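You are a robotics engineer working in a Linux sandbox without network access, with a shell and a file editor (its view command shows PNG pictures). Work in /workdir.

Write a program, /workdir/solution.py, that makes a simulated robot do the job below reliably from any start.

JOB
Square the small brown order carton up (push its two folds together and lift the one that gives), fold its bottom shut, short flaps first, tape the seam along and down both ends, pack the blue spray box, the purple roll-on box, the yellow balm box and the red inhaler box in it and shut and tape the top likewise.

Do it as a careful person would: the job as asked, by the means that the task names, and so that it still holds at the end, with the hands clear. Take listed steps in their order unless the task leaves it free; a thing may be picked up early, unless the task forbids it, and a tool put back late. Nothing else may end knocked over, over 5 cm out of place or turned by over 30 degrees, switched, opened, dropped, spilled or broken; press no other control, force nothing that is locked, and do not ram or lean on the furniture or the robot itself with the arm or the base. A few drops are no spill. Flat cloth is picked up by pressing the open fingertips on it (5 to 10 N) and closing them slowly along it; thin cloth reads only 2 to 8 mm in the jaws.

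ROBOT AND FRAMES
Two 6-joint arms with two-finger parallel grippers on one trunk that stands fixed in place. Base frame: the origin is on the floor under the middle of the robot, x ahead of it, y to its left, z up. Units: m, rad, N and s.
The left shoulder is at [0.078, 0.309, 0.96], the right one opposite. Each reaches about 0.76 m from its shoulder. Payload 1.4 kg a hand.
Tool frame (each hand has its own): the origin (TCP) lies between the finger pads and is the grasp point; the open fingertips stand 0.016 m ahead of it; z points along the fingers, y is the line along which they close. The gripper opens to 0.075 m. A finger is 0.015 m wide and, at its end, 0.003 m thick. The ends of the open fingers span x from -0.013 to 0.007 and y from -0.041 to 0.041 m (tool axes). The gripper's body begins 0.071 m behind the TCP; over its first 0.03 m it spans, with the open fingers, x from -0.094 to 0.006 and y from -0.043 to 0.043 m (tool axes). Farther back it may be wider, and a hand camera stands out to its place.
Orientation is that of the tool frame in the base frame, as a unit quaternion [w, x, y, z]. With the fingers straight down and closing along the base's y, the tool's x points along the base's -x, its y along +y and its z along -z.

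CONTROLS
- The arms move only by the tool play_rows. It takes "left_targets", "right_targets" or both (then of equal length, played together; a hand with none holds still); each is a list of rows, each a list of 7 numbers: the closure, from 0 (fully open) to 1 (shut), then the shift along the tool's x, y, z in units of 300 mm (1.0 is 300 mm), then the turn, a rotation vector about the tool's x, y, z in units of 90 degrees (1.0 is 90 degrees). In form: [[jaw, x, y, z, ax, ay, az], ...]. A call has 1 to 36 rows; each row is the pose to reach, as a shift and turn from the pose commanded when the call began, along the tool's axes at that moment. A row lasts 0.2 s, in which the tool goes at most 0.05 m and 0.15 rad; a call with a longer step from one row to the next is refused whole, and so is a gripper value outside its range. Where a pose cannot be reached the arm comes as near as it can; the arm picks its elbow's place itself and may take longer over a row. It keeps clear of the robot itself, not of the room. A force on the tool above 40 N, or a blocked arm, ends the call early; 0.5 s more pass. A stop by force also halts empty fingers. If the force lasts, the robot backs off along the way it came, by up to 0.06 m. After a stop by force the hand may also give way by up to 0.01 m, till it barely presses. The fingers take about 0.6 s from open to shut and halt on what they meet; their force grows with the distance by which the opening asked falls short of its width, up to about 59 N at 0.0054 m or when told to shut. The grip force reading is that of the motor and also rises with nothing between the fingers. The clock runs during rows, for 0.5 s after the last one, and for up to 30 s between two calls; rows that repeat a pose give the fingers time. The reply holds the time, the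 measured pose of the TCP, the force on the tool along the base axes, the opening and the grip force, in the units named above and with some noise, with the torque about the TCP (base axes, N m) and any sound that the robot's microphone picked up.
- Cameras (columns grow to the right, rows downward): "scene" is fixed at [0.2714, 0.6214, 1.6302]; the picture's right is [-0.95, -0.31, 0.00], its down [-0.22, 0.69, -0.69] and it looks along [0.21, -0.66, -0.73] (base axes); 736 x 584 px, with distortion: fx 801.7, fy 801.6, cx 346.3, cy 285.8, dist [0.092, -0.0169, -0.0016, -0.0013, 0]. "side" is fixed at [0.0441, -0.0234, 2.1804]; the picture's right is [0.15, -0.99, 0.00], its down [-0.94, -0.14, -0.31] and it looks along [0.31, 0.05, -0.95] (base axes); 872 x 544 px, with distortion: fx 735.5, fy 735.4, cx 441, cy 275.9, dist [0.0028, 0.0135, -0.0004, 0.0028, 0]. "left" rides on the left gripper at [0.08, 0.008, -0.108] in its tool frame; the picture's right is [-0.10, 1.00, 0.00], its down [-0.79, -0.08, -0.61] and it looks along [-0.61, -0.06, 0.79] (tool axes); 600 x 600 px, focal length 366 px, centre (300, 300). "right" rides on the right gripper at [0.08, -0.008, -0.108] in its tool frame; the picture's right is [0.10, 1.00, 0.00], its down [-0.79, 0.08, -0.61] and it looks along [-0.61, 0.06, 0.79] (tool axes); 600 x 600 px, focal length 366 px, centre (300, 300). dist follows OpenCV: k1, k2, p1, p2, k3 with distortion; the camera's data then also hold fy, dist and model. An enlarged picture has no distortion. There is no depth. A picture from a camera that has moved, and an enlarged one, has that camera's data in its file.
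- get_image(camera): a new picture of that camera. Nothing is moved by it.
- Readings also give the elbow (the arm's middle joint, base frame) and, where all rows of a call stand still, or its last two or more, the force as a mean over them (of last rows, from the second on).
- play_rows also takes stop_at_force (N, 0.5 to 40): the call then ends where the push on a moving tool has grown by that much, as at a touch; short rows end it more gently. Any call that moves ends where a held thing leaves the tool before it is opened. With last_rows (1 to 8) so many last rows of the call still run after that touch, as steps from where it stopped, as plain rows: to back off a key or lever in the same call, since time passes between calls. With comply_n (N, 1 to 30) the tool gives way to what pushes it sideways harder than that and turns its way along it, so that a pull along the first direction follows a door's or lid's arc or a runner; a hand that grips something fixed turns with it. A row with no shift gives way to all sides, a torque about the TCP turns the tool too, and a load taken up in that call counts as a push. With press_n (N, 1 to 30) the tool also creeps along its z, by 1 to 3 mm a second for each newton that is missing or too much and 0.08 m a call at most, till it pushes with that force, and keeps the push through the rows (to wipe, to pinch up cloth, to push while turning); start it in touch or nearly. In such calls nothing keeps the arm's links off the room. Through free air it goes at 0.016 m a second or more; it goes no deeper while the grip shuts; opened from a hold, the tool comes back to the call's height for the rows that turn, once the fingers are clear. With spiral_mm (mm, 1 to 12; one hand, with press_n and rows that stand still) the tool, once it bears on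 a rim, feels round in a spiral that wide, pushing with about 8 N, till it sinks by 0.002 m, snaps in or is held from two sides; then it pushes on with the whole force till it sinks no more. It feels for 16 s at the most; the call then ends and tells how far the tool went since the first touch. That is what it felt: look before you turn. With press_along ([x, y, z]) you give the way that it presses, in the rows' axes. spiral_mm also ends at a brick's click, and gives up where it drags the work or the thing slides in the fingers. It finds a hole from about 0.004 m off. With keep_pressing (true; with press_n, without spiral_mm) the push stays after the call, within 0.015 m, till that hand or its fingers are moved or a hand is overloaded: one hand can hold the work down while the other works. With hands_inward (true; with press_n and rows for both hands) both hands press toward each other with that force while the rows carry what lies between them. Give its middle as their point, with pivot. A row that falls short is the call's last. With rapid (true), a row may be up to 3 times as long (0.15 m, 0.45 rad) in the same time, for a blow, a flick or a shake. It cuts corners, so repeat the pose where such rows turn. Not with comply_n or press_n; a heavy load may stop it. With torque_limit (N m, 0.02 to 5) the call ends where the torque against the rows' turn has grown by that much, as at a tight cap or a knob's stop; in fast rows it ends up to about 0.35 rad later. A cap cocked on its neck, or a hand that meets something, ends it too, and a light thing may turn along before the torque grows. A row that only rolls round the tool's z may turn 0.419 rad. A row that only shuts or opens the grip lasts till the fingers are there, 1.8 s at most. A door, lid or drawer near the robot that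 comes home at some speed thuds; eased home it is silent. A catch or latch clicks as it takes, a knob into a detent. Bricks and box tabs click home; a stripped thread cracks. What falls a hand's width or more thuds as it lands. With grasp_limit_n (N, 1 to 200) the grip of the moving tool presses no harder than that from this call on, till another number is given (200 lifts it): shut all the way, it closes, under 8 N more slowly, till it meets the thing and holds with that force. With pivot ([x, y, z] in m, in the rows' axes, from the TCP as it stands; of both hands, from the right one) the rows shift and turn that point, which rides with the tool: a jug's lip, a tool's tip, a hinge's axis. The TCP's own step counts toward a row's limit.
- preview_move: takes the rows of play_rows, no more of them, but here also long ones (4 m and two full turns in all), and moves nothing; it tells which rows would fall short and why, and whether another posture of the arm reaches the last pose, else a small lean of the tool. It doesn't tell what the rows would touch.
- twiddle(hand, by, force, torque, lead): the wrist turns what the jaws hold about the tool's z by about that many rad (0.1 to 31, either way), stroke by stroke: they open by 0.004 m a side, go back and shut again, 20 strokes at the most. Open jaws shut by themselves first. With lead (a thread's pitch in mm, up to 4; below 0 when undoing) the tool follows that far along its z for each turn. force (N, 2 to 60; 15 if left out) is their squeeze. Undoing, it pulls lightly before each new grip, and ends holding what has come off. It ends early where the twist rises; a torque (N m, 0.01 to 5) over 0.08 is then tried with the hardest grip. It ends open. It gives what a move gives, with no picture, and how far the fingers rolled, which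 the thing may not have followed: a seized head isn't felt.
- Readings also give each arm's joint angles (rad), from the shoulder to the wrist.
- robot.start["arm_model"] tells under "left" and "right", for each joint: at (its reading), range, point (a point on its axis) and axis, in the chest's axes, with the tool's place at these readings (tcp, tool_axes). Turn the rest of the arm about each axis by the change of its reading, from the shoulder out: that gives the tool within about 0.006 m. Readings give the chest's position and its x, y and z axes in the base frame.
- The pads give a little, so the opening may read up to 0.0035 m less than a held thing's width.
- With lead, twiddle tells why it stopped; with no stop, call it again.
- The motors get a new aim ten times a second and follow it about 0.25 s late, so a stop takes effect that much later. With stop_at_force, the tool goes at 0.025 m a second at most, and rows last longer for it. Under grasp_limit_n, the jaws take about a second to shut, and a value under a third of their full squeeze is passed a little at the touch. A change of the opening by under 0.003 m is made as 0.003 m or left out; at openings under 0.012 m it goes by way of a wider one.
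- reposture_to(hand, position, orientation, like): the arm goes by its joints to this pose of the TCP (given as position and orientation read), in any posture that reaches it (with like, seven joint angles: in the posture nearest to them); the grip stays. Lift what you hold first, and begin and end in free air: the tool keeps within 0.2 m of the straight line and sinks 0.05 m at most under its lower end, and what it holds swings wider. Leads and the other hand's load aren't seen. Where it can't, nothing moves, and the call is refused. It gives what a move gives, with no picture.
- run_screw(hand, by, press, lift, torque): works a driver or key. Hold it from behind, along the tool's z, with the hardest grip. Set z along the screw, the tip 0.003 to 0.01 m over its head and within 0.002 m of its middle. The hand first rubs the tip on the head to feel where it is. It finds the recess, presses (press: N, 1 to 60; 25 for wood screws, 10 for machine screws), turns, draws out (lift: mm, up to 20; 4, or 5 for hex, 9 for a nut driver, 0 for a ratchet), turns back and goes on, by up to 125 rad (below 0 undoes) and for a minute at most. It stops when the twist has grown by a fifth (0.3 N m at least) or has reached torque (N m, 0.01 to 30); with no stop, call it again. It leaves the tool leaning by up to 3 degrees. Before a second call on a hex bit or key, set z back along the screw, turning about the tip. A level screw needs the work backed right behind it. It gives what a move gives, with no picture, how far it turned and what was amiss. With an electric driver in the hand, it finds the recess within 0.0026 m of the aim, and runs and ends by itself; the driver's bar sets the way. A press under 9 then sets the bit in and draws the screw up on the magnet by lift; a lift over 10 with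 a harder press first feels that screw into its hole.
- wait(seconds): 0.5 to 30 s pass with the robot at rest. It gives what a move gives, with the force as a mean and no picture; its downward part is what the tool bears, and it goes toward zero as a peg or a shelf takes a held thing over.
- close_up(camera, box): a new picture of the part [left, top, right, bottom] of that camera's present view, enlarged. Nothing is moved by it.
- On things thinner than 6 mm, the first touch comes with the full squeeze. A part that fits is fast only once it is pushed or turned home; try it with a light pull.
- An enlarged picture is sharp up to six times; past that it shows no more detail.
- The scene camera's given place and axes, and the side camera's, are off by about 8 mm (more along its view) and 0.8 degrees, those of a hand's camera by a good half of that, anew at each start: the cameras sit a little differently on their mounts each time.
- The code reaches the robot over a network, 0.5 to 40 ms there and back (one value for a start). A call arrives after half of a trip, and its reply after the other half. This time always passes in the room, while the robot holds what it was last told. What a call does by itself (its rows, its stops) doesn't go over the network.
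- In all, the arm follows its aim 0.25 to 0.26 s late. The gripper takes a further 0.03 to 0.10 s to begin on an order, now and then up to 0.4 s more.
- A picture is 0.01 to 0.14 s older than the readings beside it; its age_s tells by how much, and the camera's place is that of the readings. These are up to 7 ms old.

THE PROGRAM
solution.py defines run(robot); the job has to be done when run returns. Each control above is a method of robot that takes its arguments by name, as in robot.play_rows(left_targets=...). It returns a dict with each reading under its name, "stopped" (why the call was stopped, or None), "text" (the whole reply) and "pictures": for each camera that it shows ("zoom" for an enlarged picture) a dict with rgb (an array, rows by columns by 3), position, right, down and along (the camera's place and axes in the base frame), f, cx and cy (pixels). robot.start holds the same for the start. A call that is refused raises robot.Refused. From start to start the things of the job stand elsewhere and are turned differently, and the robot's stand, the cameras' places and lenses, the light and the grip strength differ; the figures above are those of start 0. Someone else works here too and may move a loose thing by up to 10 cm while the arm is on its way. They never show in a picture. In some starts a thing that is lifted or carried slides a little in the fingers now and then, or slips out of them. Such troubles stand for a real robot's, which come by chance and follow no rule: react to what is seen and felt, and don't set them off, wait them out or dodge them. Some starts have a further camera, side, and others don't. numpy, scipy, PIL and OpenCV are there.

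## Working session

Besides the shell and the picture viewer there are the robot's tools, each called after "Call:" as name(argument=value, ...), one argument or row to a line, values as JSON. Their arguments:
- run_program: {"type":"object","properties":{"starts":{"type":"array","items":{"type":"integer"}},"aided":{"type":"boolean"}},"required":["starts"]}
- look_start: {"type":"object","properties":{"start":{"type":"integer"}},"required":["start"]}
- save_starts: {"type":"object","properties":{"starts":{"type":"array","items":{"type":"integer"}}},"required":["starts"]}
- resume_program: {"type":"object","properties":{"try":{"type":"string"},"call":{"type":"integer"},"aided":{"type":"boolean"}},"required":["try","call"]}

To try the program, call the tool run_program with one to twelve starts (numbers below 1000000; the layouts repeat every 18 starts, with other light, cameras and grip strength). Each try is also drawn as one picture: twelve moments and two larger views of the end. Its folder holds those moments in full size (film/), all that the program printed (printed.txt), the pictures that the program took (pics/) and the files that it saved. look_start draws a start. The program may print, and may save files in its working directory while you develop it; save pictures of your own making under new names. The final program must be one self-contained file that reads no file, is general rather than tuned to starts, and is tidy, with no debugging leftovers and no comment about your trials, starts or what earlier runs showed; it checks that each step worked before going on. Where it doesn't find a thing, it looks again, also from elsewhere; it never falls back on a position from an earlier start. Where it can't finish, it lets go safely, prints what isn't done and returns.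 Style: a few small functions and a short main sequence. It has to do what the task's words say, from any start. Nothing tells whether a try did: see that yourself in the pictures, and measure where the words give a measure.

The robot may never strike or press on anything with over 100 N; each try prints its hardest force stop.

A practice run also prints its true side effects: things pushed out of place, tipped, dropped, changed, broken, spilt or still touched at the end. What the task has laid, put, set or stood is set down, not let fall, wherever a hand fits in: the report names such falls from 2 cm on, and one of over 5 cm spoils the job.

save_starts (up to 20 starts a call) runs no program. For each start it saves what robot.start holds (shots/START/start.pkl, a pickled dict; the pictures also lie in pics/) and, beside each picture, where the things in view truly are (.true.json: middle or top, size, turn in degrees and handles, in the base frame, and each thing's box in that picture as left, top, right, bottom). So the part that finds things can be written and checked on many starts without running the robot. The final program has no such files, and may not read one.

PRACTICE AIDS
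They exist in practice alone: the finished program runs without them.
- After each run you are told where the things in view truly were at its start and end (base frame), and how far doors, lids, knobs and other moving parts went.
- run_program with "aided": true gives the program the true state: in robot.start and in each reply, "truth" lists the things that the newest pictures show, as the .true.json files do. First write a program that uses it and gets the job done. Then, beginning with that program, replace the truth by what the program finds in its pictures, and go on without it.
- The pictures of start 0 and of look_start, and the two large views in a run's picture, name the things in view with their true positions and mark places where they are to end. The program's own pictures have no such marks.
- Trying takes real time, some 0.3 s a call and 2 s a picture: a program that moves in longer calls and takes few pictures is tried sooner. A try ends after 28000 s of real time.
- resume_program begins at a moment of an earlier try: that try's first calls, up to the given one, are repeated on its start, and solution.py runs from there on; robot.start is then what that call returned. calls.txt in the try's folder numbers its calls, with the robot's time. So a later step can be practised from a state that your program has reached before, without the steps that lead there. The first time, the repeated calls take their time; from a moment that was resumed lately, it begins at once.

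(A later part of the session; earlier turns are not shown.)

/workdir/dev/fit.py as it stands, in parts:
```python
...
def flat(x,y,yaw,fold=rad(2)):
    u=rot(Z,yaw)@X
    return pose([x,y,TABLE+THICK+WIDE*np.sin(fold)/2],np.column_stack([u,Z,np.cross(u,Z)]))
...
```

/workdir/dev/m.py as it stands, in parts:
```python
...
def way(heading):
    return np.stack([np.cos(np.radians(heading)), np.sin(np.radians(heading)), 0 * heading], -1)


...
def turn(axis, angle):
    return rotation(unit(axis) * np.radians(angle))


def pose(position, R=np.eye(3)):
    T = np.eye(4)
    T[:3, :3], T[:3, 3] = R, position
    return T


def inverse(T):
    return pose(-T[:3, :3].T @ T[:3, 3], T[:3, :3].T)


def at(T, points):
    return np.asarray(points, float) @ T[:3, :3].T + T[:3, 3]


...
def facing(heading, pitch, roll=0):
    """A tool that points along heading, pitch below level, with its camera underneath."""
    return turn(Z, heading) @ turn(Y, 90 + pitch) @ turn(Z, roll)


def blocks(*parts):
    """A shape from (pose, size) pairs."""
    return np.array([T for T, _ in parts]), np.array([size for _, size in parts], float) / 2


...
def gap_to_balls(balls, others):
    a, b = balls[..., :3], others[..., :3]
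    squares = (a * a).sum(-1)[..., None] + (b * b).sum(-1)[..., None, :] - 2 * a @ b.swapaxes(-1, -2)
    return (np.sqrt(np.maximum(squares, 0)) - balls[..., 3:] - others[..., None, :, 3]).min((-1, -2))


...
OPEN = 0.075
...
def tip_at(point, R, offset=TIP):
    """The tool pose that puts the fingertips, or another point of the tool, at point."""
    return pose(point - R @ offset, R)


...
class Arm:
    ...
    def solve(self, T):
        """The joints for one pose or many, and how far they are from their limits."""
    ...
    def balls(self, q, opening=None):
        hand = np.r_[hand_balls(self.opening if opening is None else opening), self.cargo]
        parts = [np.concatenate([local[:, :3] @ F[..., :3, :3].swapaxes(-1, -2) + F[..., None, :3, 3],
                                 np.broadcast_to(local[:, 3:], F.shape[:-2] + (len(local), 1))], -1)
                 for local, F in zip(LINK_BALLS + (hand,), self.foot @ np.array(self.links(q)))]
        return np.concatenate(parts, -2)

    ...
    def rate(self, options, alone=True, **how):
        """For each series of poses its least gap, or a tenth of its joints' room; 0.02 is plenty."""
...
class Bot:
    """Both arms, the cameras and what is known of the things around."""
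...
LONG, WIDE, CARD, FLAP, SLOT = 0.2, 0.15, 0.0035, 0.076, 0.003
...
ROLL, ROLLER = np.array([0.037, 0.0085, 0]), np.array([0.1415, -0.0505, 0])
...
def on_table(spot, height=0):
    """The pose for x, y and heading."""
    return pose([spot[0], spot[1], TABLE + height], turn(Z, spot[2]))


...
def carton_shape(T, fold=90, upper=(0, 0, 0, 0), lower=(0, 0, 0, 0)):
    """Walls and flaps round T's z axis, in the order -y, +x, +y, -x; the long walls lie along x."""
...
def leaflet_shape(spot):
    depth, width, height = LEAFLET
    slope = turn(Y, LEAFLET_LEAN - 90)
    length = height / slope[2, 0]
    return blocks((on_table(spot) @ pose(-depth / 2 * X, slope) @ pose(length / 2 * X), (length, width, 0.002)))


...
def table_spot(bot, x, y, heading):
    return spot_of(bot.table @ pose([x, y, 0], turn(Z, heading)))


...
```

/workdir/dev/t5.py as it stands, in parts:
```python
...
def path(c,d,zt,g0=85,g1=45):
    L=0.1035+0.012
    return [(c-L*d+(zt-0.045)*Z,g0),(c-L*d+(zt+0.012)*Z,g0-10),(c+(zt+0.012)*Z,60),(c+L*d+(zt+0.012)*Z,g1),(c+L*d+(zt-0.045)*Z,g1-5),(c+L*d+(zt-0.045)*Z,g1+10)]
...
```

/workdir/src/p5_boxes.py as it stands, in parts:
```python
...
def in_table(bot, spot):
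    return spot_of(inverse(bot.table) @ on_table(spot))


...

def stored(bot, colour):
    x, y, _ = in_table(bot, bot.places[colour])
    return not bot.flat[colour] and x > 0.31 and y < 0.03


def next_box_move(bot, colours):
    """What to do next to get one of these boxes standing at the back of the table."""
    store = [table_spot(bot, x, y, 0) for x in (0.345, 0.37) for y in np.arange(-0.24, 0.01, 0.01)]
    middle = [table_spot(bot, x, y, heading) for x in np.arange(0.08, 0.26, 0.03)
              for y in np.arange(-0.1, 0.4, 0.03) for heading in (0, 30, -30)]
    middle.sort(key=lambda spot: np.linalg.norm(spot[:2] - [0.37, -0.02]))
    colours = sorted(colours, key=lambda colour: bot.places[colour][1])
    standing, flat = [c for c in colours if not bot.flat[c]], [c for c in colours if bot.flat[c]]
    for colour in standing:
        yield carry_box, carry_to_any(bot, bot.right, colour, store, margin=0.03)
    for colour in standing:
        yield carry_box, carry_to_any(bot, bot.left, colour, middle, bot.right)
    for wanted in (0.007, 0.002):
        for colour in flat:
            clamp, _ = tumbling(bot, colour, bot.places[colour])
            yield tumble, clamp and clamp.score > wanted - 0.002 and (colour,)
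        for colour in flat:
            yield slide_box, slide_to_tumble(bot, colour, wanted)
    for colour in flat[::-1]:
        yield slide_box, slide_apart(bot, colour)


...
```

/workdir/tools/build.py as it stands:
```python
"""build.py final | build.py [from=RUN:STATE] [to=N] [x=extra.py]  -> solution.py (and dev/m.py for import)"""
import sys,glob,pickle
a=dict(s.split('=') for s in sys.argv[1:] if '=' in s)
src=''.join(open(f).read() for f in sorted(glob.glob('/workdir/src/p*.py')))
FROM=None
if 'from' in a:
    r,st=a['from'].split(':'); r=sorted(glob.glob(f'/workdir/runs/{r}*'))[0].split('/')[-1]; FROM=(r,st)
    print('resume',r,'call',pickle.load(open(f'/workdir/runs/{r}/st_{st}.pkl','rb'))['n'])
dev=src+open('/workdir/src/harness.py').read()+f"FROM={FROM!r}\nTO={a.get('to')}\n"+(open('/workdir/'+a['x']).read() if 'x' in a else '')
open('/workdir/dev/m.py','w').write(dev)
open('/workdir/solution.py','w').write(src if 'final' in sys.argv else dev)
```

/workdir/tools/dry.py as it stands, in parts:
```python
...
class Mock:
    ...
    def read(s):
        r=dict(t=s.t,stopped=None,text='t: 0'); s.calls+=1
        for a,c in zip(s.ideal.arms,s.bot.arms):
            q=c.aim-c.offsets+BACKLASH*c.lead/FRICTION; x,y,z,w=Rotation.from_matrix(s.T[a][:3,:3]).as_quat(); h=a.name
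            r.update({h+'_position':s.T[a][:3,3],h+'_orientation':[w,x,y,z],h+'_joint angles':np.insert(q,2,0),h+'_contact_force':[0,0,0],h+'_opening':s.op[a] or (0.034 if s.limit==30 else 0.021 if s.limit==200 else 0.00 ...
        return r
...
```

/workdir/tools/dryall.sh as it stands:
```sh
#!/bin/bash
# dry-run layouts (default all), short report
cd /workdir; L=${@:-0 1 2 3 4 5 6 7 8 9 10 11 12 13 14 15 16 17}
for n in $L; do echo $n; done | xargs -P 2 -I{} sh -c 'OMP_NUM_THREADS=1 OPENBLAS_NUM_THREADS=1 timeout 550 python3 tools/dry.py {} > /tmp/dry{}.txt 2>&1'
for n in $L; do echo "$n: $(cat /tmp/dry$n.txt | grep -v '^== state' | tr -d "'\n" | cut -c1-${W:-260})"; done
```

```bash
cd /workdir
python3 tools/build.py >/dev/null; cat > dev/map1.py <<'E'
import sys; sys.path.insert(0,'/workdir/dev')
from m import *
class R0: start=pickle.load(open('/workdir/shots/4/start.pkl','rb'))
bot=Bot(R0); L,R=bot.arms
def setup(dx,dy):
    bot.table=on_table([0.325+dx,-0.165+dy,0]); lf=table_spot(bot,0.413,0.285,0)
    bot.obstacles={'table':blocks((bot.table@pose([0.26,0,-0.1]),(0.53,2.5,0.2))),'leaflet':leaflet_shape(lf),'wall':blocks((bot.table@pose(0.62*X),(0.2,2.5,2)))}
def ff(k,a): return carton_shape(np.eye(4),90,[a]*4)[0][3*k+1]@pose(-FLAP/2*Y)
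TOP=0.0548
def gun_at(x,z,g): 
    Rg=np.column_stack([-X,Z,Y])@turn(Z,-g); return pose([x,0,TOP+z]-Rg@ROLLER,Rg)
def ggrip(tau): return pose([-0.06,-0.017,-0.006],turn(Y,-tau)@facing(180,90))
GB=np.array([[*(ROLL+0.028*way(a)),0.03] for a in range(0,360,60)]+[[x,-0.017,0,0.02] for x in np.linspace(-0.14,-0.03,5)]+[[0.125,-0.035,s,0.018] for s in (-0.013,0.013)])
fam={}
fam['Ls']=(L,0.04,[[tip_at(at(ff(1,a),[-0.02,r,0.004]),facing(180,p,ro)) for a,r in ((0,0.066),(45,0.055),(95,0.04))] for p in (25,35,45) for ro in (0,)])
for nm,k,sg in (('Lf',0,1),('Ln',2,-1)):
    fam[nm]=(L,0.02,[[ff(k,a)@inverse(ff(k,0))@pose(at(ff(k,0),[sg*x,0.055,0]),facing(180,p,ro)) for x,a in ((0.13,0),(0.087,0),(0.087,35),(0.087,68),(0.13,68))] for p in (15,25,35,45) for ro in (0,180)])
fam['Lp']=(L,0.04,[[tip_at([0.05,y,TOP+z],facing(180+dl,p)) for y,z in ((0.03,0.05),(0,0))] for p in (25,35,45) for dl in (0,15,-15)])
fam['Lh']=(L,0.0,[[tip_at([x,-0.052,TOP+z],facing(h,p,ro)) for z in (0.03,0)] for p in (25,35,45) for h in (90,105,120,135,150) for x in (0.02,-0.02,-0.05) for ro in (0,)])
fam['Rs']=(R,0.075,[[tip_at([x,0.038,0.049+z],facing(-90,pp)) for x,z,pp in ((-0.075,0.09,p-16),(-0.075,0.066,p-10),(-0.02,0.045,p),(0,0,p),(0,0.055,p))] for p in (76,)])
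fam['Rp']=(R,0.0,[[tip_at([-0.043,-0.036,TOP+z],facing(h,p)) for z in (0.045,0)] for p in (76,) for h in (-90,-60,-120)])
E_=0.1155
GP=[(-E_-0.03,-0.045,83),(-E_,0.012,83),(0,0.012,78),(0.085,0.012,42),(E_,0.0,40),(E_,-0.045,38),(E_+0.04,-0.045,45)]
def evaluate(x,y,h,z):
    K=on_table([x,y,h],z); out={}; best={}
    for nm,(arm,op,opts) in fam.items():
        o=K@np.array(opts); s=arm.rate(o,opening=op); out[nm]=s.max(); best[nm]=(o,s)
    sc=[]
    for tau in (-20,0,20):
        G=ggrip(tau); R.cargo=np.c_[at(inverse(G),GB[:,:3]),GB[:,3]]
        o=K@np.array([[gun_at(*p)@G for p in GP]]); s=R.rate(o,opening=0.02)[0]
        B=R.balls(R.solve(o[0])[0],0.02); R.cargo=R.cargo[:0]
        if s>0:
            for nm,idx in (('Lp',[0,1,2]),('Lh',[3,4,5,6])):
                oo,ss=best[nm]; good=ss>0
                if not good.any(): s=-1; continue
                BL=L.balls(L.solve(oo[good][:,-1])[0],fam[nm][1]); g=gap_to_balls(BL[:,None],B[idx][None]).min(1)
                s=min(s,np.minimum(g,ss[good]).max())
        sc.append(s)
    out['G']=max(sc); out['tau']=(-20,0,20)[int(np.argmax(sc))]
    return out
if __name__=='__main__':
    dx,dy=float(sys.argv[1]),float(sys.argv[2]); setup(dx,dy)
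    for h in map(int,sys.argv[3].split(',')):
        print('heading',h)
        for x in (0.38,0.40,0.42,0.44,0.46):
            row=''
            for y in (-0.02,-0.06,-0.10,-0.14,-0.18):
                o=[evaluate(x,y,h,z) for z in (0.129,0.0548)]; w={k:min(a[k] for a in o) for k in o[0] if k!='tau'}
                bad=[k for k in w if w[k]<0.004]
                row+='%-20s'%(','.join(bad) if bad else 'ok %.0f %s %d'%(min(w.values())*1000,min(w,key=w.get),o[0]['tau']))
            print(' ',x,row)
E
time python3 dev/map1.py 0 0 110,125,135,145,155
```

```text
heading 110
  0.38 Lf,G                G                   G                   G                   G                   
  0.4 G                   G                   G                   G                   G                   
  0.42 Rp,G                G                   G                   G                   G                   
  0.44 Rp,G                Rp,G                G                   G                   G                   
  0.46 Rp,G                Rp,G                Rp,G                G                   Lh,G                
heading 125
  0.38 ok 6 G -20          ok 8 G 0            ok 8 Lf 0           ok 8 Lf 20          ok 8 Lf 0           
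  0.4 Rp                  ok 5 G -20          ok 15 Lf 0          ok 15 Lf 0          ok 15 Lf 0          
  0.42 Rp,G                G                   ok 12 G 0           ok 19 Lf 0          ok 19 Lf 0          
  0.44 Rp,G                Rp,G                Rp                  ok 15 G 0           ok 20 Ls 0          
  0.46 Rp,G                Rp,G                Rp,G                Rp,G                ok 9 Rp 0           
heading 135
  0.38 Ln,G                Ln,G                Ln,G                Ln,G                Ln                  
  0.4 Rp                  ok 9 Lf 0           ok 9 Lf 0           ok 9 Lf 0           ok 5 G 0            
  0.42 Rp                  Rp                  ok 15 Rp 0          ok 15 Lf 0          ok 15 Lf 0          
  0.44 Rp                  Rp                  Rp                  ok 12 Rp 0          ok 19 Rp 0          
  0.46 Rp                  Rp                  Rp                  Rp                  ok 6 Rp 0           
heading 145
  0.38 Lf,Ln,G             Lf,Ln,G             Lf,Ln,G             Lf,Ln,G             Lf,Ln,G             
  0.4 Lf,Ln,Rp,G          Lf,Ln,G             Lf,Ln               Lf,Ln,G             Lf,Ln,G             
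  0.42 Rp                  Rp                  ok 8 Ln 0           ok 8 Ln 0           ok 8 Ln 20          
  0.44 Rp                  Rp                  Rp                  ok 9 Rp 0           ok 17 Lf 20         
  0.46 Rp                  Rp                  Rp                  Rp                  Rp                  
heading 155
  0.38 Lf,Ln,Rp,G          Lf,Ln,G             Lf,Ln,G             Lf,Ln,G             Lf,Ln               
  0.4 Lf,Ln,Rp,G          Lf,Ln               Lf,Ln,G             Lf,Ln               Lf,Ln,G             
  0.42 Lf,Ln,Rp            Lf,Ln,Rp            Lf,Ln               Lf,Ln               Lf,Ln,G             
  0.44 Rp                  Rp                  Rp                  ok 5 Ln 20          G                   
  0.46 Rs,Rp               Rp                  Rp                  Rp                  Rp,G                
real	0m9.545s
user	0m9.195s
sys	0m0.182s
```

```bash
cd /workdir; sed -i 's/for y in (-0.02,-0.06,-0.10,-0.14,-0.18)/for y in (-0.10,-0.14,-0.18,-0.22,-0.26)/' dev/map1.py; for t in "0 0" "-0.1 -0.15" "0 -0.15" "-0.1 0"; do echo "== $t"; python3 dev/map1.py $t 118,125,132; done | cut -c1-105
```

```text
== 0 0
heading 118
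  0.38 G                   ok 9 G 0            ok 13 Lf 0          ok 13 Lf 0          ok 10 G 0         
  0.4 G                   G                   G                   ok 12 G 0           ok 9 G 0           
  0.42 G                   G                   G                   G                   ok 7 G 0          
  0.44 G                   G                   G                   G                   G                 
  0.46 Rp,G                Rp,G                G                   G                   Lh,G              
heading 125
  0.38 ok 8 Lf 0           ok 8 Lf 20          ok 8 Lf 0           ok 8 Lf 0           ok 8 Lf 0         
  0.4 ok 15 Lf 0          ok 15 Lf 0          ok 15 Lf 0          ok 15 Lf 0          ok 15 Lf 0         
  0.42 ok 12 G 0           ok 19 Lf 0          ok 19 Lf 0          ok 19 Lf 0          ok 9 G 0          
  0.44 Rp                  ok 15 G 0           ok 20 Ls 0          ok 12 G 0           ok 9 G 0          
  0.46 Rp,G                Rp,G                ok 9 Rp 0           ok 9 G 0            ok 9 G 0          
heading 132
  0.38 G                   G                   ok 7 Ln 0           G                   ok 4 G 0          
  0.4 ok 10 Lf 0          ok 10 Lf 0          ok 9 G 0            ok 10 Lf 0          ok 10 Lf 20        
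  0.42 ok 15 Rp 0          ok 16 Lf 0          ok 16 Lf 0          ok 16 Lf 0          ok 16 Lf 20       
  0.44 Rp                  ok 13 Rp 0          ok 20 Rp 0          ok 20 Ls 0          ok 17 G 20        
  0.46 Rp                  Rp                  ok 7 Rp 0           ok 13 Rp 0          ok 9 G 0          
== -0.1 -0.15
heading 118
  0.38 G                   ok 9 G 0            ok 13 Lf 0          ok 13 Lf 0          ok 10 G 0         
  0.4 G                   G                   G                   ok 12 G 0           ok 9 G 0           
  0.42 G                   G                   G                   G                   ok 7 G 0          
  0.44 G                   G                   G                   G                   G                 
  0.46 Rp,G                Rp,G                G                   G                   Lh,G              
heading 125
  0.38 ok 8 Lf 0           ok 8 Lf 20          ok 8 Lf 0           ok 8 Lf 0           ok 8 Lf 0         
  0.4 ok 15 Lf 0          ok 15 Lf 0          ok 15 Lf 0          ok 15 Lf 0          ok 15 Lf 0         
  0.42 ok 12 G 0           ok 19 Lf 0          ok 19 Lf 0          ok 19 Lf 0          ok 9 G 0          
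  0.44 Rp                  ok 15 G 0           ok 20 Ls 0          ok 12 G 0           ok 9 G 0          
  0.46 Rp,G                Rp,G                ok 9 Rp 0           ok 9 G 0            ok 9 G 0          
heading 132
  0.38 G                   G                   ok 7 Ln 0           G                   ok 4 G 0          
  0.4 ok 10 Lf 0          ok 10 Lf 0          ok 9 G 0            ok 10 Lf 0          ok 10 Lf 20        
  0.42 ok 15 Rp 0          ok 16 Lf 0          ok 16 Lf 0          ok 16 Lf 0          ok 16 Lf 20       
  0.44 Rp                  ok 11 G 0           ok 20 Rp 0          ok 20 Ls 0          ok 17 G 20        
  0.46 Rp,G                Rp,G                ok 7 Rp 0           ok 13 Rp 0          ok 9 G 0          
== 0 -0.15
heading 118
  0.38 G                   ok 9 G 0            ok 13 Lf 0          ok 13 Lf 0          ok 10 G 0         
  0.4 G                   G                   G                   ok 12 G 0           ok 9 G 0           
  0.42 G                   G                   G                   G                   ok 7 G 0          
  0.44 G                   G                   G                   G                   G                 
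  0.46 Rp,G                Rp,G                G                   G                   Lh,G              
heading 125
  0.38 ok 8 Lf 0           ok 8 Lf 20          ok 8 Lf 0           ok 8 Lf 0           ok 8 Lf 0         
  0.4 ok 15 Lf 0          ok 15 Lf 0          ok 15 Lf 0          ok 15 Lf 0          ok 15 Lf 0         
  0.42 ok 12 G 0           ok 19 Lf 0          ok 19 Lf 0          ok 19 Lf 0          ok 9 G 0          
  0.44 Rp                  ok 15 G 0           ok 20 Ls 0          ok 12 G 0           ok 9 G 0          
  0.46 Rp,G                Rp,G                ok 9 Rp 0           ok 9 G 0            ok 9 G 0          
heading 132
  0.38 G                   G                   ok 7 Ln 0           G                   ok 4 G 0          
  0.4 ok 10 Lf 0          ok 10 Lf 0          ok 9 G 0            ok 10 Lf 0          ok 10 Lf 20        
  0.42 ok 15 Rp 0          ok 16 Lf 0          ok 16 Lf 0          ok 16 Lf 0          ok 16 Lf 20       
  0.44 Rp                  ok 13 Rp 0          ok 20 Rp 0          ok 20 Ls 0          ok 17 G 20        
  0.46 Rp                  Rp                  ok 7 Rp 0           ok 13 Rp 0          ok 9 G 0          
== -0.1 0
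heading 118
  0.38 G                   ok 9 G 0            ok 13 Lf 0          ok 13 Lf 0          ok 10 G 0         
  0.4 G                   G                   G                   ok 12 G 0           ok 9 G 0           
  0.42 G                   G                   G                   G                   ok 7 G 0          
  0.44 G                   G                   G                   G                   G                 
  0.46 Rp,G                Rp,G                G                   G                   Lh,G              
heading 125
  0.38 ok 8 Lf 0           ok 8 Lf 20          ok 8 Lf 0           ok 8 Lf 0           ok 8 Lf 0         
  0.4 ok 15 Lf 0          ok 15 Lf 0          ok 15 Lf 0          ok 15 Lf 0          ok 15 Lf 0         
  0.42 ok 12 G 0           ok 19 Lf 0          ok 19 Lf 0          ok 19 Lf 0          ok 9 G 0          
  0.44 Rp                  ok 15 G 0           ok 20 Ls 0          ok 12 G 0           ok 9 G 0          
  0.46 Rp,G                Rp,G                ok 9 Rp 0           ok 9 G 0            ok 9 G 0          
heading 132
  0.38 G                   G                   ok 7 Ln 0           G                   ok 4 G 0          
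  0.4 ok 10 Lf 0          ok 10 Lf 0          ok 9 G 0            ok 10 Lf 0          ok 10 Lf 20        
  0.42 ok 15 Rp 0          ok 16 Lf 0          ok 16 Lf 0          ok 16 Lf 0          ok 16 Lf 20       
  0.44 Rp                  ok 13 Rp 0          ok 20 Rp 0          ok 20 Ls 0          ok 17 G 20        
  0.46 Rp                  Rp                  ok 7 Rp 0           ok 13 Rp 0          ok 9 G 0          
```

```bash
cd /workdir; python3 - <<'E'
import re
p='src/p5_boxes.py'; s=open(p).read()
s=s.replace('''def stored(bot, colour):
    x, y, _ = in_table(bot, bot.places[colour])
    return not bot.flat[colour] and x > 0.31 and y < 0.03
''','''def store_depth(bot):
    """How far in on the table the boxes wait to be packed."""
    return np.clip(at(inverse(bot.table), bot.right.shoulder)[0] + 0.58, 0.345, 0.415)


def stored(bot, colour):
    x, y, _ = in_table(bot, bot.places[colour])
    return not bot.flat[colour] and x > store_depth(bot) - 0.03 and y < 0.03
''')
s=s.replace('''    store = [table_spot(bot, x, y, 0) for x in (0.345, 0.37) for y in np.arange(-0.24, 0.01, 0.01)]''','''    store = [table_spot(bot, store_depth(bot) + x, y, 0) for x in (0, 0.025) for y in np.arange(-0.24, 0.01, 0.01)]''')
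open(p,'w').write(s)
E
cat > src/p9_main.py <<'E'


# ---------------------------------------------------------------------------- the job

STEPS = [('get its bearings', calibrate), ('find the things', survey), ('slide the carton aside', shift_carton_aside),
         ('stand the boxes aside', store_boxes), ('bring the carton back', bring_carton_back),
         ('square the carton', square_carton)]


def run(robot):
    bot = Bot(robot)
    for name, step in STEPS:
        step(bot)
E
python3 tools/build.py; time W=130 tools/dryall.sh
```

```text
0: t=794 calls=256 {arms: (0.111, [squeeze:1200]), trunkL: (0.024, [slide:1113]), trunkR: (0.024, [play:1204]), roomL: (0.061, [pick_
1: t=843 calls=278 {arms: (0.111, [squeeze:1200]), trunkL: (0.021, [slide:1118]), trunkR: (0.024, [play:1204]), roomL: (0.095, [slide
2: t=907 calls=306 {arms: (0.111, [squeeze:1200]), trunkL: (0.013, [squeeze:1200]), trunkR: (0.023, [squeeze:1200]), roomL: (0.107, [
3: t=849 calls=281 {arms: (0.124, [squeeze:1200]), trunkL: (0.023, [squeeze:1200]), trunkR: (0.013, [squeeze:1200]), roomL: (0.136, [
4: t=793 calls=258 {arms: (0.111, [squeeze:1200]), trunkL: (0.021, [carry_box:1356]), trunkR: (0.025, [play:1204]), roomL: (0.062, [c
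5: t=829 calls=268 {arms: (0.111, [squeeze:1200]), trunkL: (0.023, [squeeze:1200]), trunkR: (0.013, [squeeze:1200]), roomL: (0.136, [
6: t=791 calls=253 {arms: (0.127, [squeeze:1200]), trunkL: (0.03, [push:1512]), trunkR: (0.028, [pick_box:1330]), roomL: (0.128, [hov
7: t=824 calls=267 {arms: (0.111, [squeeze:1200]), trunkL: (0.013, [squeeze:1200]), trunkR: (0.015, [play:1204]), roomL: (0.065, [pla
8: t=883 calls=289 {arms: (0.021, [hover:1197]), trunkL: (0.025, [slide:1117]), trunkR: (0.011, [feel_table:1487]), roomL: (0.085, [p
9: t=850 calls=280 {arms: (0.124, [squeeze:1200]), trunkL: (0.012, [squeeze:1200]), trunkR: (0.02, [squeeze:1200]), roomL: (0.098, [r
10: t=816 calls=265 {arms: (0.111, [squeeze:1200]), trunkL: (0.021, [carry_box:1356]), trunkR: (0.021, [pick_box:1330]), roomL: (0.062
11: t=827 calls=265 {arms: (0.111, [squeeze:1200]), trunkL: (0.013, [play:1204]), trunkR: (0.025, [squeeze:1200]), roomL: (0.149, [hov
12: t=789 calls=255 {arms: (0.111, [squeeze:1200]), trunkL: (0.015, [squeeze:1200]), trunkR: (0.026, [pick_box:1332]), roomL: (0.115, 
13: t=792 calls=255 {arms: (0.111, [squeeze:1200]), trunkL: (0.022, [slide:1115]), trunkR: (0.021, [pick_box:1332]), roomL: (0.228, [r
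14: t=818 calls=266 {arms: (0.111, [squeeze:1200]), trunkL: (0.015, [squeeze:1200]), trunkR: (0.024, [pick_box:1332]), roomL: (0.103, 
15: t=794 calls=258 {arms: (0.111, [squeeze:1200]), trunkL: (0.024, [play:1204]), trunkR: (0.021, [pick_box:1330]), roomL: (0.07, [pic
16: t=742 calls=234 {arms: (0.111, [squeeze:1200]), trunkL: (0.015, [squeeze:1200]), trunkR: (0.022, [pick_box:1330]), roomL: (0.103, 
17: t=817 calls=266 {arms: (0.111, [squeeze:1200]), trunkL: (0.015, [squeeze:1200]), trunkR: (0.025, [pick_box:1332]), roomL: (0.103, 
real	1m6.376s
user	1m56.840s
sys	0m8.203s
```

Call:
run_program(
  starts=[3,4,9,13],
  aided=true,
)

```text
start 3: the program ran to its end; ended at 1346 s after 995 calls; force stops 0; side effects: none; picture: runs/065_start3/film.png
truly, at the start (base frame, m): small brown order carton middle [0.395, -0.147, 0.742], turned -108.0 degrees; blue spray box middle [0.285, 0.301, 0.757], turned 43.0 degrees; small brown order carton inside top [0.35, -0.133, 0.818], turned -108.0 degrees; purple roll-on box middle [0.448, 0.285, 0.757], turned -118.0 degrees; yellow balm box middle [0.401, 0.141, 0.757], turned 2.0 degrees; red inhaler box middle [0.385, 0.06, 0.781], turned 4.0 degrees; small brown order carton left bottom flap middle [0.319, -0.097, 0.748], turned to 0.0 degrees (shut 90.0, open 0.0); small brown order carton front bottom flap middle [0.308, -0.12, 0.742], turned to 0.0 degrees (shut 90.0, open 0.0); small brown order carton left wall middle [0.403, -0.124, 0.748], turned to 2.0 degrees (shut 90.0, open 0.0); small brown order carton back bottom flap middle [0.262, -0.262, 0.751], turned to 0.0 degrees (shut 90.0, open 0.0); small brown order carton right bottom flap middle [0.258, -0.287, 0.744], turned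 to -0.0 degrees (shut 90.0, open 0.0); small brown order carton back wall middle [0.349, -0.29, 0.751], turned to 178.0 degrees (shut 90.0, open 0.0); small brown order carton left top flap middle [0.486, -0.15, 0.748], turned to 0.0 degrees (shut 90.0, open 0.0); small brown order carton front top flap middle [0.482, -0.175, 0.742], turned to 0.0 degrees (shut 90.0, open 0.0); small brown order carton right wall middle [0.342, -0.314, 0.744], turned to 2.0 degrees (shut 90.0, open 0.0); carton leaflet middle [0.638, 0.12, 0.873], turned -90.0 degrees
truly, at the end (base frame, m): 
truly, parts that move: small brown order carton left bottom flap turns from 90 (shut) to 0 (open) degrees: 0 at the start, 0 to 0 on the way, 0 at the end; small brown order carton front bottom flap turns from 90 (shut) to 0 (open) degrees: 0 at the start, 0 to 0.1 on the way, 0.1 at the end; small brown order carton left wall turns from 90 (shut) to 0 (open) degrees: 2 at the start, 2 to 2 on the way, 2 at the end; small brown order carton back bottom flap turns from 90 (shut) to 0 (open) degrees: 0 at the start, 0 to 0 on the way, 0 at the end; small brown order carton right bottom flap turns from 90 (shut) to 0 (open) degrees: -0 at the start, -0 to -0 on the way, 0 at the end; small brown order carton back wall turns from 90 (shut) to 0 (open) degrees: 178 at the start, 178 to 178 on the way, 178 at the end; small brown order carton left top flap turns from 90 (shut) to 0 (open) degrees: 0 at the start, 0 to 0 on the way, 0 at the end; small brown order carton front top flap turns from 90 (shut) to 0 (open) degrees: 0 at the start, 0 to 0.1 on the way, 0.1 at the end
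done 0 get its bearings real 69s
  carton err [-3.786 -4.388 -0.205]
  fixed ['scene', 'side'] offs [ 0.4  1.1 -0.6 -0.8  0.4  0.3] [-0.5  0.5 -0.4  2.8 -1.  -5.1]
== state 1 call 44 t=84
done 1 find the things real 29s
  table [ 0.222 -0.17   0.   ] [0.52  0.975]
  blue[-2 -4 -0]   purple[-2 -5 -1]   yellow[-3 -5 0]   red[-2 -5 0]   leaflet[-1 -7 0]   gun[-3 -5 -0] 
== state 2 call 56 t=105
done 2 slide the carton aside real 38s
  carton err [-3.077 -4.484 -0.138]
  fixed ['scene', 'side'] offs [ 0.4  1.1 -0.6 -0.8  0.4  0.3] [-0.5  0.5 -0.4  2.8 -1.  -5.1]
== state 3 call 100 t=157
  129 carry_box right red [ 0.639 -0.409  0.265]  27s
  149 slide_box left yellow [ 0.369  0.012 83.28 ] flat 22s
  181 tumble yellow [  0.374   0.008 -90.581] flat 33s
  213 tumble yellow [  0.375   0.008 -90.379] flat 28s
  245 tumble yellow [  0.375   0.01  -89.716] flat 29s
  277 tumble yellow [  0.375   0.012 -89.158] flat 32s
  309 tumble yellow [  0.374   0.012 -89.964] flat 32s
  341 tumble yellow [  0.374   0.011 -89.346] flat 30s
  373 tumble yellow [ 0.37   0.018 87.766] flat 32s
  405 tumble yellow [  0.369   0.019 -90.442] flat 29s
  436 tumble yellow [  0.369   0.02  -89.862] flat 28s
  468 tumble yellow [  0.367   0.018 -89.887] flat 29s
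  500 tumble yellow [  0.368   0.02  -88.767] flat 29s
  532 tumble yellow [  0.367   0.018 -88.735] flat 30s
  564 tumble yellow [  0.367   0.018 -88.29 ] flat 33s
   NOTE 584 ['the right forearm leant on something, up to 4 N']
  596 tumble yellow [  0.372   0.023 -88.149] flat 33s
  626 tumble yellow [  0.372   0.023 -88.431] flat 32s
  658 tumble yellow [  0.373   0.024 -88.67 ] flat 28s
  689 tumble yellow [  0.374   0.024 -89.57 ] flat 32s
  721 tumble yellow [  0.375   0.027 -87.834] flat 35s
  751 tumble yellow [  0.375   0.025 -87.341] flat 36s
  783 tumble yellow [  0.376   0.025 -87.976] flat 35s
  815 tumble yellow [ 0.372  0.039 85.719] flat 30s
  840 tumble yellow [ 0.431  0.038 90.909]  30s
  868 carry_box right yellow [ 0.638 -0.339  0.334]  30s
  887 slide_box left purple [ 0.398  0.018 89.697] flat 18s
  917 tumble purple [  0.341   0.019 -95.133]  30s
  950 carry_box right purple [ 0.635 -0.268  0.648]  35s
  969 slide_box left blue [ 0.37   0.016 89.03 ] flat 20s
  995 tumble blue [  0.318   0.015 266.688]  23s
FAILED at call 995 ['store_boxes:1418'] Trouble('the boxes could not be stood aside')
== state fail call 995 t=1346

start 4: the program ran to its end; ended at 501 s after 360 calls; force stops 0; side effects: none; picture: runs/065_start4/film.png
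truly, at the start (base frame, m): small brown order carton middle [0.51, -0.115, 0.742], turned -90.0 degrees; blue spray box middle [0.475, 0.265, 0.781], turned 0.0 degrees; small brown order carton inside top [0.463, -0.115, 0.818], turned -90.0 degrees; purple roll-on box middle [0.479, 0.197, 0.781], turned 0.0 degrees; yellow balm box middle [0.541, 0.129, 0.757], turned 0.0 degrees; red inhaler box middle [0.479, 0.061, 0.781], turned 0.0 degrees; small brown order carton left bottom flap middle [0.423, -0.09, 0.748], turned to 0.0 degrees (shut 90.0, open 0.0); small brown order carton front bottom flap middle [0.419, -0.115, 0.742], turned to 0.0 degrees (shut 90.0, open 0.0); small brown order carton back bottom flap middle [0.419, -0.265, 0.751], turned to 0.0 degrees (shut 90.0, open 0.0); small brown order carton left wall middle [0.51, -0.09, 0.748], turned to 2.0 degrees (shut 90.0, open 0.0); small brown order carton back wall middle [0.51, -0.265, 0.751], turned to 178.0 degrees (shut 90.0, open 0.0); small brown order carton left top flap middle [0.597, -0.09, 0.748], turned to 0.0 degrees (shut 90.0, open 0.0); small brown order carton front top flap middle [0.601, -0.115, 0.742], turned to 0.0 degrees (shut 90.0, open 0.0)
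truly, at the end (base frame, m): small brown order carton middle [0.437, -0.177, 0.742], turned -92.0 degrees; blue spray box middle [0.668, -0.246, 0.781], turned 0.0 degrees; small brown order carton inside top [0.389, -0.176, 0.818], turned -92.0 degrees; purple roll-on box middle [0.666, -0.316, 0.781], turned 0.0 degrees; yellow balm box middle [0.396, 0.041, 0.757], turned 83.0 degrees; red inhaler box middle [0.663, -0.384, 0.781], turned 0.0 degrees; small brown order carton left wall middle [0.437, -0.152, 0.748], turned to 2.0 degrees (shut 90.0, open 0.0); small brown order carton left top flap middle [0.525, -0.155, 0.748], turned to 0.4 degrees (shut 90.0, open 0.0); small brown order carton left bottom flap middle [0.35, -0.149, 0.748], turned to 0.0 degrees (shut 90.0, open 0.0); small brown order carton front top flap middle [0.528, -0.18, 0.742], turned to 0.0 degrees (shut 90.0, open 0.0); small brown order carton front bottom flap middle [0.345, -0.174, 0.742], turned to 0.1 degrees (shut 90.0, open 0.0); carton leaflet middle [0.744, 0.115, 0.873], turned -90.0 degrees; small brown order carton back wall middle [0.432, -0.327, 0.751], turned to 178.0 degrees (shut 90.0, open 0.0); small brown order carton back top flap middle [0.523, -0.33, 0.751], turned to 0.0 degrees (shut 90.0, open 0.0); small brown order carton back bottom flap middle [0.34, -0.324, 0.751], turned to 0.0 degrees (shut 90.0, open 0.0); brown gift tray middle [0.6, 0.5, 0.755], turned -90.0 degrees
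truly, parts that move: small brown order carton left bottom flap turns from 90 (shut) to 0 (open) degrees: 0 at the start, 0 to 0 on the way, 0 at the end; small brown order carton front bottom flap turns from 90 (shut) to 0 (open) degrees: 0 at the start, 0 to 0.1 on the way, 0.1 at the end; small brown order carton back bottom flap turns from 90 (shut) to 0 (open) degrees: 0 at the start, 0 to 0 on the way, 0 at the end; small brown order carton left wall turns from 90 (shut) to 0 (open) degrees: 2 at the start, 2 to 2 on the way, 2 at the end; small brown order carton back wall turns from 90 (shut) to 0 (open) degrees: 178 at the start, 178 to 178 on the way, 178 at the end; small brown order carton left top flap turns from 90 (shut) to 0 (open) degrees: 0 at the start, 0 to 0.4 on the way, 0.4 at the end; small brown order carton front top flap turns from 90 (shut) to 0 (open) degrees: 0 at the start, 0 to 0.1 on the way, 0 at the end; small brown order carton back top flap turns from 90 (shut) to 0 (open) degrees: 0 at the start, 0 to 0 on the way, 0 at the end
done 0 get its bearings real 62s
  carton err [7.066 5.604 0.577]
  fixed ['scene', 'side'] offs [-0.3  1.   0.2  0.1 -0.3  0.1] [ 0.1  0.6 -0.1 -2.3 -0.6  2.4]
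== state 1 call 43 t=77
done 1 find the things real 29s
  table [ 0.33  -0.155  0.486] [0.522 0.981]
  blue[2 3 1]   purple[3 3 0]   yellow[4 5 1]   red[5 3 1]   leaflet[3 10 1]   gun[10 6 1] 
== state 2 call 55 t=97
done 2 slide the carton aside real 20s
  carton err [6.596 3.074 1.122]
  fixed ['scene', 'side'] offs [-0.3  1.   0.2  0.1 -0.3  0.1] [ 0.1  0.6 -0.1 -2.3 -0.6  2.4]
== state 3 call 75 t=128
  104 carry_box right red [ 0.675 -0.381  0.602]  29s
  132 carry_box left purple [ 0.409 -0.014  0.856]  29s
  161 carry_box right purple [ 0.676 -0.312  0.769]  27s
  185 carry_box left blue [ 0.409 -0.012  0.602]  25s
  209 carry_box right blue [ 0.676 -0.24   0.423]  24s
  234 slide_box left yellow [ 0.378  0.04  83.322] flat 27s
  264 tumble yellow [ 0.389  0.037 85.252] flat 28s
  296 tumble yellow [ 0.393  0.04  84.045] flat 30s
  328 tumble yellow [ 0.399  0.04  83.824] flat 30s
FAILED at call 360 ['store_boxes:1417', 'g:1660', 'tumble:1257', 'track_box:1021', 'find_box:996', 'check:25'] Trouble('the yellow box is not clearly seen')
== state fail call 360 t=501

start 9: the program ran to its end; ended at 88 s after 55 calls; force stops 0; side effects: none; picture: runs/065_start9/film.png
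truly, at the start (base frame, m): small brown order carton middle [0.42, -0.299, 0.742], turned -81.0 degrees; blue spray box middle [0.293, 0.153, 0.757], turned 174.0 degrees; small brown order carton inside top [0.374, -0.307, 0.818], turned -81.0 degrees; purple roll-on box middle [0.425, 0.077, 0.757], turned 27.0 degrees; yellow balm box middle [0.375, -0.021, 0.781], turned 0.0 degrees; red inhaler box middle [0.44, -0.103, 0.757], turned 162.0 degrees; small brown order carton left bottom flap middle [0.33, -0.289, 0.748], turned to 0.0 degrees (shut 90.0, open 0.0); small brown order carton front bottom flap middle [0.33, -0.314, 0.742], turned to 0.0 degrees (shut 90.0, open 0.0); small brown order carton left wall middle [0.416, -0.275, 0.748], turned to 2.0 degrees (shut 90.0, open 0.0); small brown order carton left top flap middle [0.502, -0.261, 0.748], turned to 0.0 degrees (shut 90.0, open 0.0); small brown order carton back bottom flap middle [0.354, -0.462, 0.751], turned to 0.0 degrees (shut 90.0, open 0.0); small brown order carton front top flap middle [0.51, -0.285, 0.742], turned to 0.0 degrees (shut 90.0, open 0.0); brown gift tray middle [0.5, 0.35, 0.755], turned -90.0 degrees; small brown order carton back wall middle [0.444, -0.447, 0.751], turned to 178.0 degrees (shut 90.0, open 0.0); small brown order carton right bottom flap middle [0.362, -0.486, 0.744], turned to -0.0 degrees (shut 90.0, open 0.0); small brown order carton right wall middle [0.448, -0.472, 0.744], turned to 2.0 degrees (shut 90.0, open 0.0)
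truly, at the end (base frame, m): small brown order carton middle [0.42, -0.299, 0.742], turned -81.0 degrees; blue spray box middle [0.293, 0.153, 0.757], turned 174.0 degrees; small brown order carton inside top [0.374, -0.307, 0.818], turned -81.0 degrees; purple roll-on box middle [0.425, 0.077, 0.757], turned 27.0 degrees; yellow balm box middle [0.375, -0.021, 0.781], turned 0.0 degrees; red inhaler box middle [0.44, -0.103, 0.757], turned 162.0 degrees; small brown order carton back bottom flap middle [0.354, -0.462, 0.751], turned to 0.0 degrees (shut 90.0, open 0.0); small brown order carton right bottom flap middle [0.362, -0.486, 0.744], turned to -0.0 degrees (shut 90.0, open 0.0); small brown order carton back wall middle [0.444, -0.447, 0.751], turned to 178.0 degrees (shut 90.0, open 0.0); small brown order carton right wall middle [0.448, -0.472, 0.744], turned to 2.0 degrees (shut 90.0, open 0.0); small brown order carton front bottom flap middle [0.33, -0.314, 0.742], turned to 0.0 degrees (shut 90.0, open 0.0); red tape gun middle [0.449, -0.671, 0.769], turned 10.0 degrees; small brown order carton left bottom flap middle [0.33, -0.289, 0.748], turned to 0.0 degrees (shut 90.0, open 0.0)
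truly, parts that move: small brown order carton left bottom flap turns from 90 (shut) to 0 (open) degrees: 0 at the start, 0 to 0 on the way, 0 at the end; small brown order carton front bottom flap turns from 90 (shut) to 0 (open) degrees: 0 at the start, 0 to 0 on the way, 0 at the end; small brown order carton left wall turns from 90 (shut) to 0 (open) degrees: 2 at the start, 2 to 2 on the way, 2 at the end; small brown order carton left top flap turns from 90 (shut) to 0 (open) degrees: 0 at the start, 0 to 0 on the way, 0 at the end; small brown order carton back bottom flap turns from 90 (shut) to 0 (open) degrees: 0 at the start, 0 to 0 on the way, 0 at the end; small brown order carton front top flap turns from 90 (shut) to 0 (open) degrees: 0 at the start, 0 to 0 on the way, 0 at the end; small brown order carton back wall turns from 90 (shut) to 0 (open) degrees: 178 at the start, 178 to 178 on the way, 178 at the end; small brown order carton right bottom flap turns from 90 (shut) to 0 (open) degrees: -0 at the start, -0 to -0 on the way, -0 at the end
done 0 get its bearings real 59s
  carton err [-5.893  0.254  0.279]
  fixed ['scene', 'side'] offs [ 0.4 -0.   0.1  0.1  2.2 -1.2] [ 0.1  0.6  0.2  1.8 -0.3  2. ]
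== state 1 call 43 t=69
FAILED at call 55 ['survey:1035', 'find_box:996', 'check:25'] Trouble('the purple box is not clearly seen')
== state fail call 55 t=88

start 13: the program ran to its end; ended at 244 s after 164 calls; force stops 0; side effects: none; picture: runs/065_start13/film.png
truly, at the start (base frame, m): small brown order carton middle [0.476, -0.276, 0.742], turned -102.0 degrees; blue spray box middle [0.47, 0.125, 0.781], turned -7.0 degrees; small brown order carton inside top [0.43, -0.266, 0.818], turned -102.0 degrees; purple roll-on box middle [0.536, 0.041, 0.757], turned 177.0 degrees; yellow balm box middle [0.475, -0.021, 0.781], turned 0.0 degrees; red inhaler box middle [0.509, -0.097, 0.757], turned -5.0 degrees; small brown order carton left bottom flap middle [0.395, -0.234, 0.748], turned to 0.0 degrees (shut 90.0, open 0.0); small brown order carton front bottom flap middle [0.386, -0.257, 0.742], turned to 0.0 degrees (shut 90.0, open 0.0); small brown order carton left wall middle [0.481, -0.251, 0.748], turned to 2.0 degrees (shut 90.0, open 0.0); small brown order carton back bottom flap middle [0.356, -0.404, 0.751], turned to 0.0 degrees (shut 90.0, open 0.0); small brown order carton right bottom flap middle [0.354, -0.43, 0.744], turned to -0.0 degrees (shut 90.0, open 0.0); small brown order carton back wall middle [0.445, -0.423, 0.751], turned to 178.0 degrees (shut 90.0, open 0.0); small brown order carton right wall middle [0.44, -0.448, 0.744], turned to 2.0 degrees (shut 90.0, open 0.0); small brown order carton left top flap middle [0.566, -0.269, 0.748], turned to 0.0 degrees (shut 90.0, open 0.0); small brown order carton front top flap middle [0.565, -0.295, 0.742], turned to 0.0 degrees (shut 90.0, open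 0.0); small brown order carton back top flap middle [0.535, -0.441, 0.751], turned to 0.0 degrees (shut 90.0, open 0.0)
truly, at the end (base frame, m): small brown order carton middle [0.434, -0.328, 0.742], turned -93.0 degrees; blue spray box middle [0.674, -0.469, 0.781], turned 1.0 degrees; small brown order carton inside top [0.387, -0.326, 0.818], turned -93.0 degrees; purple roll-on box middle [0.536, 0.041, 0.757], turned 177.0 degrees; yellow balm box middle [0.676, -0.537, 0.781], turned 2.0 degrees; red inhaler box middle [0.369, -0.024, 0.757], turned -87.0 degrees; small brown order carton back bottom flap middle [0.336, -0.473, 0.751], turned to 0.0 degrees (shut 90.0, open 0.0); small brown order carton back wall middle [0.427, -0.478, 0.751], turned to 178.0 degrees (shut 90.0, open 0.0); small brown order carton front bottom flap middle [0.343, -0.324, 0.742], turned to 0.1 degrees (shut 90.0, open 0.0); small brown order carton left bottom flap middle [0.348, -0.299, 0.748], turned to 0.0 degrees (shut 90.0, open 0.0)
truly, parts that move: small brown order carton left bottom flap turns from 90 (shut) to 0 (open) degrees: 0 at the start, 0 to 0 on the way, 0 at the end; small brown order carton front bottom flap turns from 90 (shut) to 0 (open) degrees: 0 at the start, 0 to 0.1 on the way, 0.1 at the end; small brown order carton left wall turns from 90 (shut) to 0 (open) degrees: 2 at the start, 2 to 2 on the way, 2 at the end; small brown order carton back bottom flap turns from 90 (shut) to 0 (open) degrees: 0 at the start, 0 to 0 on the way, 0 at the end; small brown order carton right bottom flap turns from 90 (shut) to 0 (open) degrees: -0 at the start, -0 to -0 on the way, 0 at the end; small brown order carton back wall turns from 90 (shut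) to 0 (open) degrees: 178 at the start, 178 to 178 on the way, 178 at the end; small brown order carton right wall turns from 90 (shut) to 0 (open) degrees: 2 at the start, 2 to 2 on the way, 2 at the end; small brown order carton left top flap turns from 90 (shut) to 0 (open) degrees: 0 at the start, 0 to 0 on the way, 0 at the end
done 0 get its bearings real 63s
  carton err [10.67   1.617 -0.115]
  fixed ['scene', 'side'] offs [-0.1  0.2  0.1 -3.  -0.7 -1.4] [-0.2  0.3 -0.3 -1.9 -0.2  4.3]
== state 1 call 46 t=78
done 1 find the things real 29s
  table [ 0.334 -0.311  0.428] [0.517 0.987]
  blue[7 3 0]   purple[14 4 -0]   yellow[6 4 0]   red[7 5 0]   leaflet[6 2 1]   gun[11 -2 -1] 
== state 2 call 58 t=96
done 2 slide the carton aside real 20s
  carton err [ 7.893  0.494 -0.325]
  fixed ['scene', 'side'] offs [-0.1  0.2  0.1 -3.  -0.7 -1.4] [-0.2  0.3 -0.3 -1.9 -0.2  4.3]
== state 3 call 78 t=126
  110 carry_box right yellow [ 0.689 -0.538  1.007]  35s
  139 carry_box right blue [ 0.686 -0.47   0.065]  32s
FAILED at call 164 ['store_boxes:1417', 'g:1660', 'slide_box:1268', 'track_box:1021', 'find_box:996', 'check:25'] Trouble('the red box is not clearly seen')
== state fail call 164 t=244
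```

```bash
cd /workdir; sed -n 150,183p runs/065_start3/calls.txt | cut -c1-150; ls runs/065_start3/pics | sed -n 95,125p | tr '\n' ' '
```

```text
150 229.6 s play_rows
151 234.6 s play_rows
152 234.6 s get_image
153 234.6 s get_image
154 234.7 s close_up
155 234.7 s close_up
156 239.4 s play_rows
157 244.8 s play_rows
158 246.4 s play_rows
159 247.1 s play_rows
160 247.9 s play_rows
161 248.6 s play_rows
162 250.3 s play_rows
163 252.5 s play_rows
164 253.2 s play_rows
165 254.0 s play_rows
166 256.3 s play_rows
167 257.1 s play_rows
168 257.8 s play_rows
169 260.0 s play_rows
170 260.7 s play_rows
171 261.4 s play_rows
172 262.6 s play_rows
173 264.3 s play_rows
174 264.4 s get_image
175 264.4 s get_image
176 264.5 s close_up
177 264.5 s close_up
178 266.3 s play_rows
179 266.3 s get_image
180 269.6 s play_rows
181 269.6 s get_image
182 273.2 s play_rows
183 277.1 s play_rows
1014_zoom.json 1014_zoom.png 101_zoom.json 101_zoom.png 1026_left.json 1026_left.png 1027_zoom.json 1027_zoom.png 1028_zoom.json 1028_zoom.png 1031_left.json 1031_left.png 1032_right.json 1032_right.png 1033_zoom.json 1033_zoom.png 1034_zoom.json 1034_zoom.png 1051_left.json 1051_left.png 1052_right.json 1052_right.png 1053_zoom.json 1053_zoom.png 1054_zoom.json 1054_zoom.png 118_right.json 118_right.png 119_zoom.json 119_zoom.png 120_zoom.json 
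```

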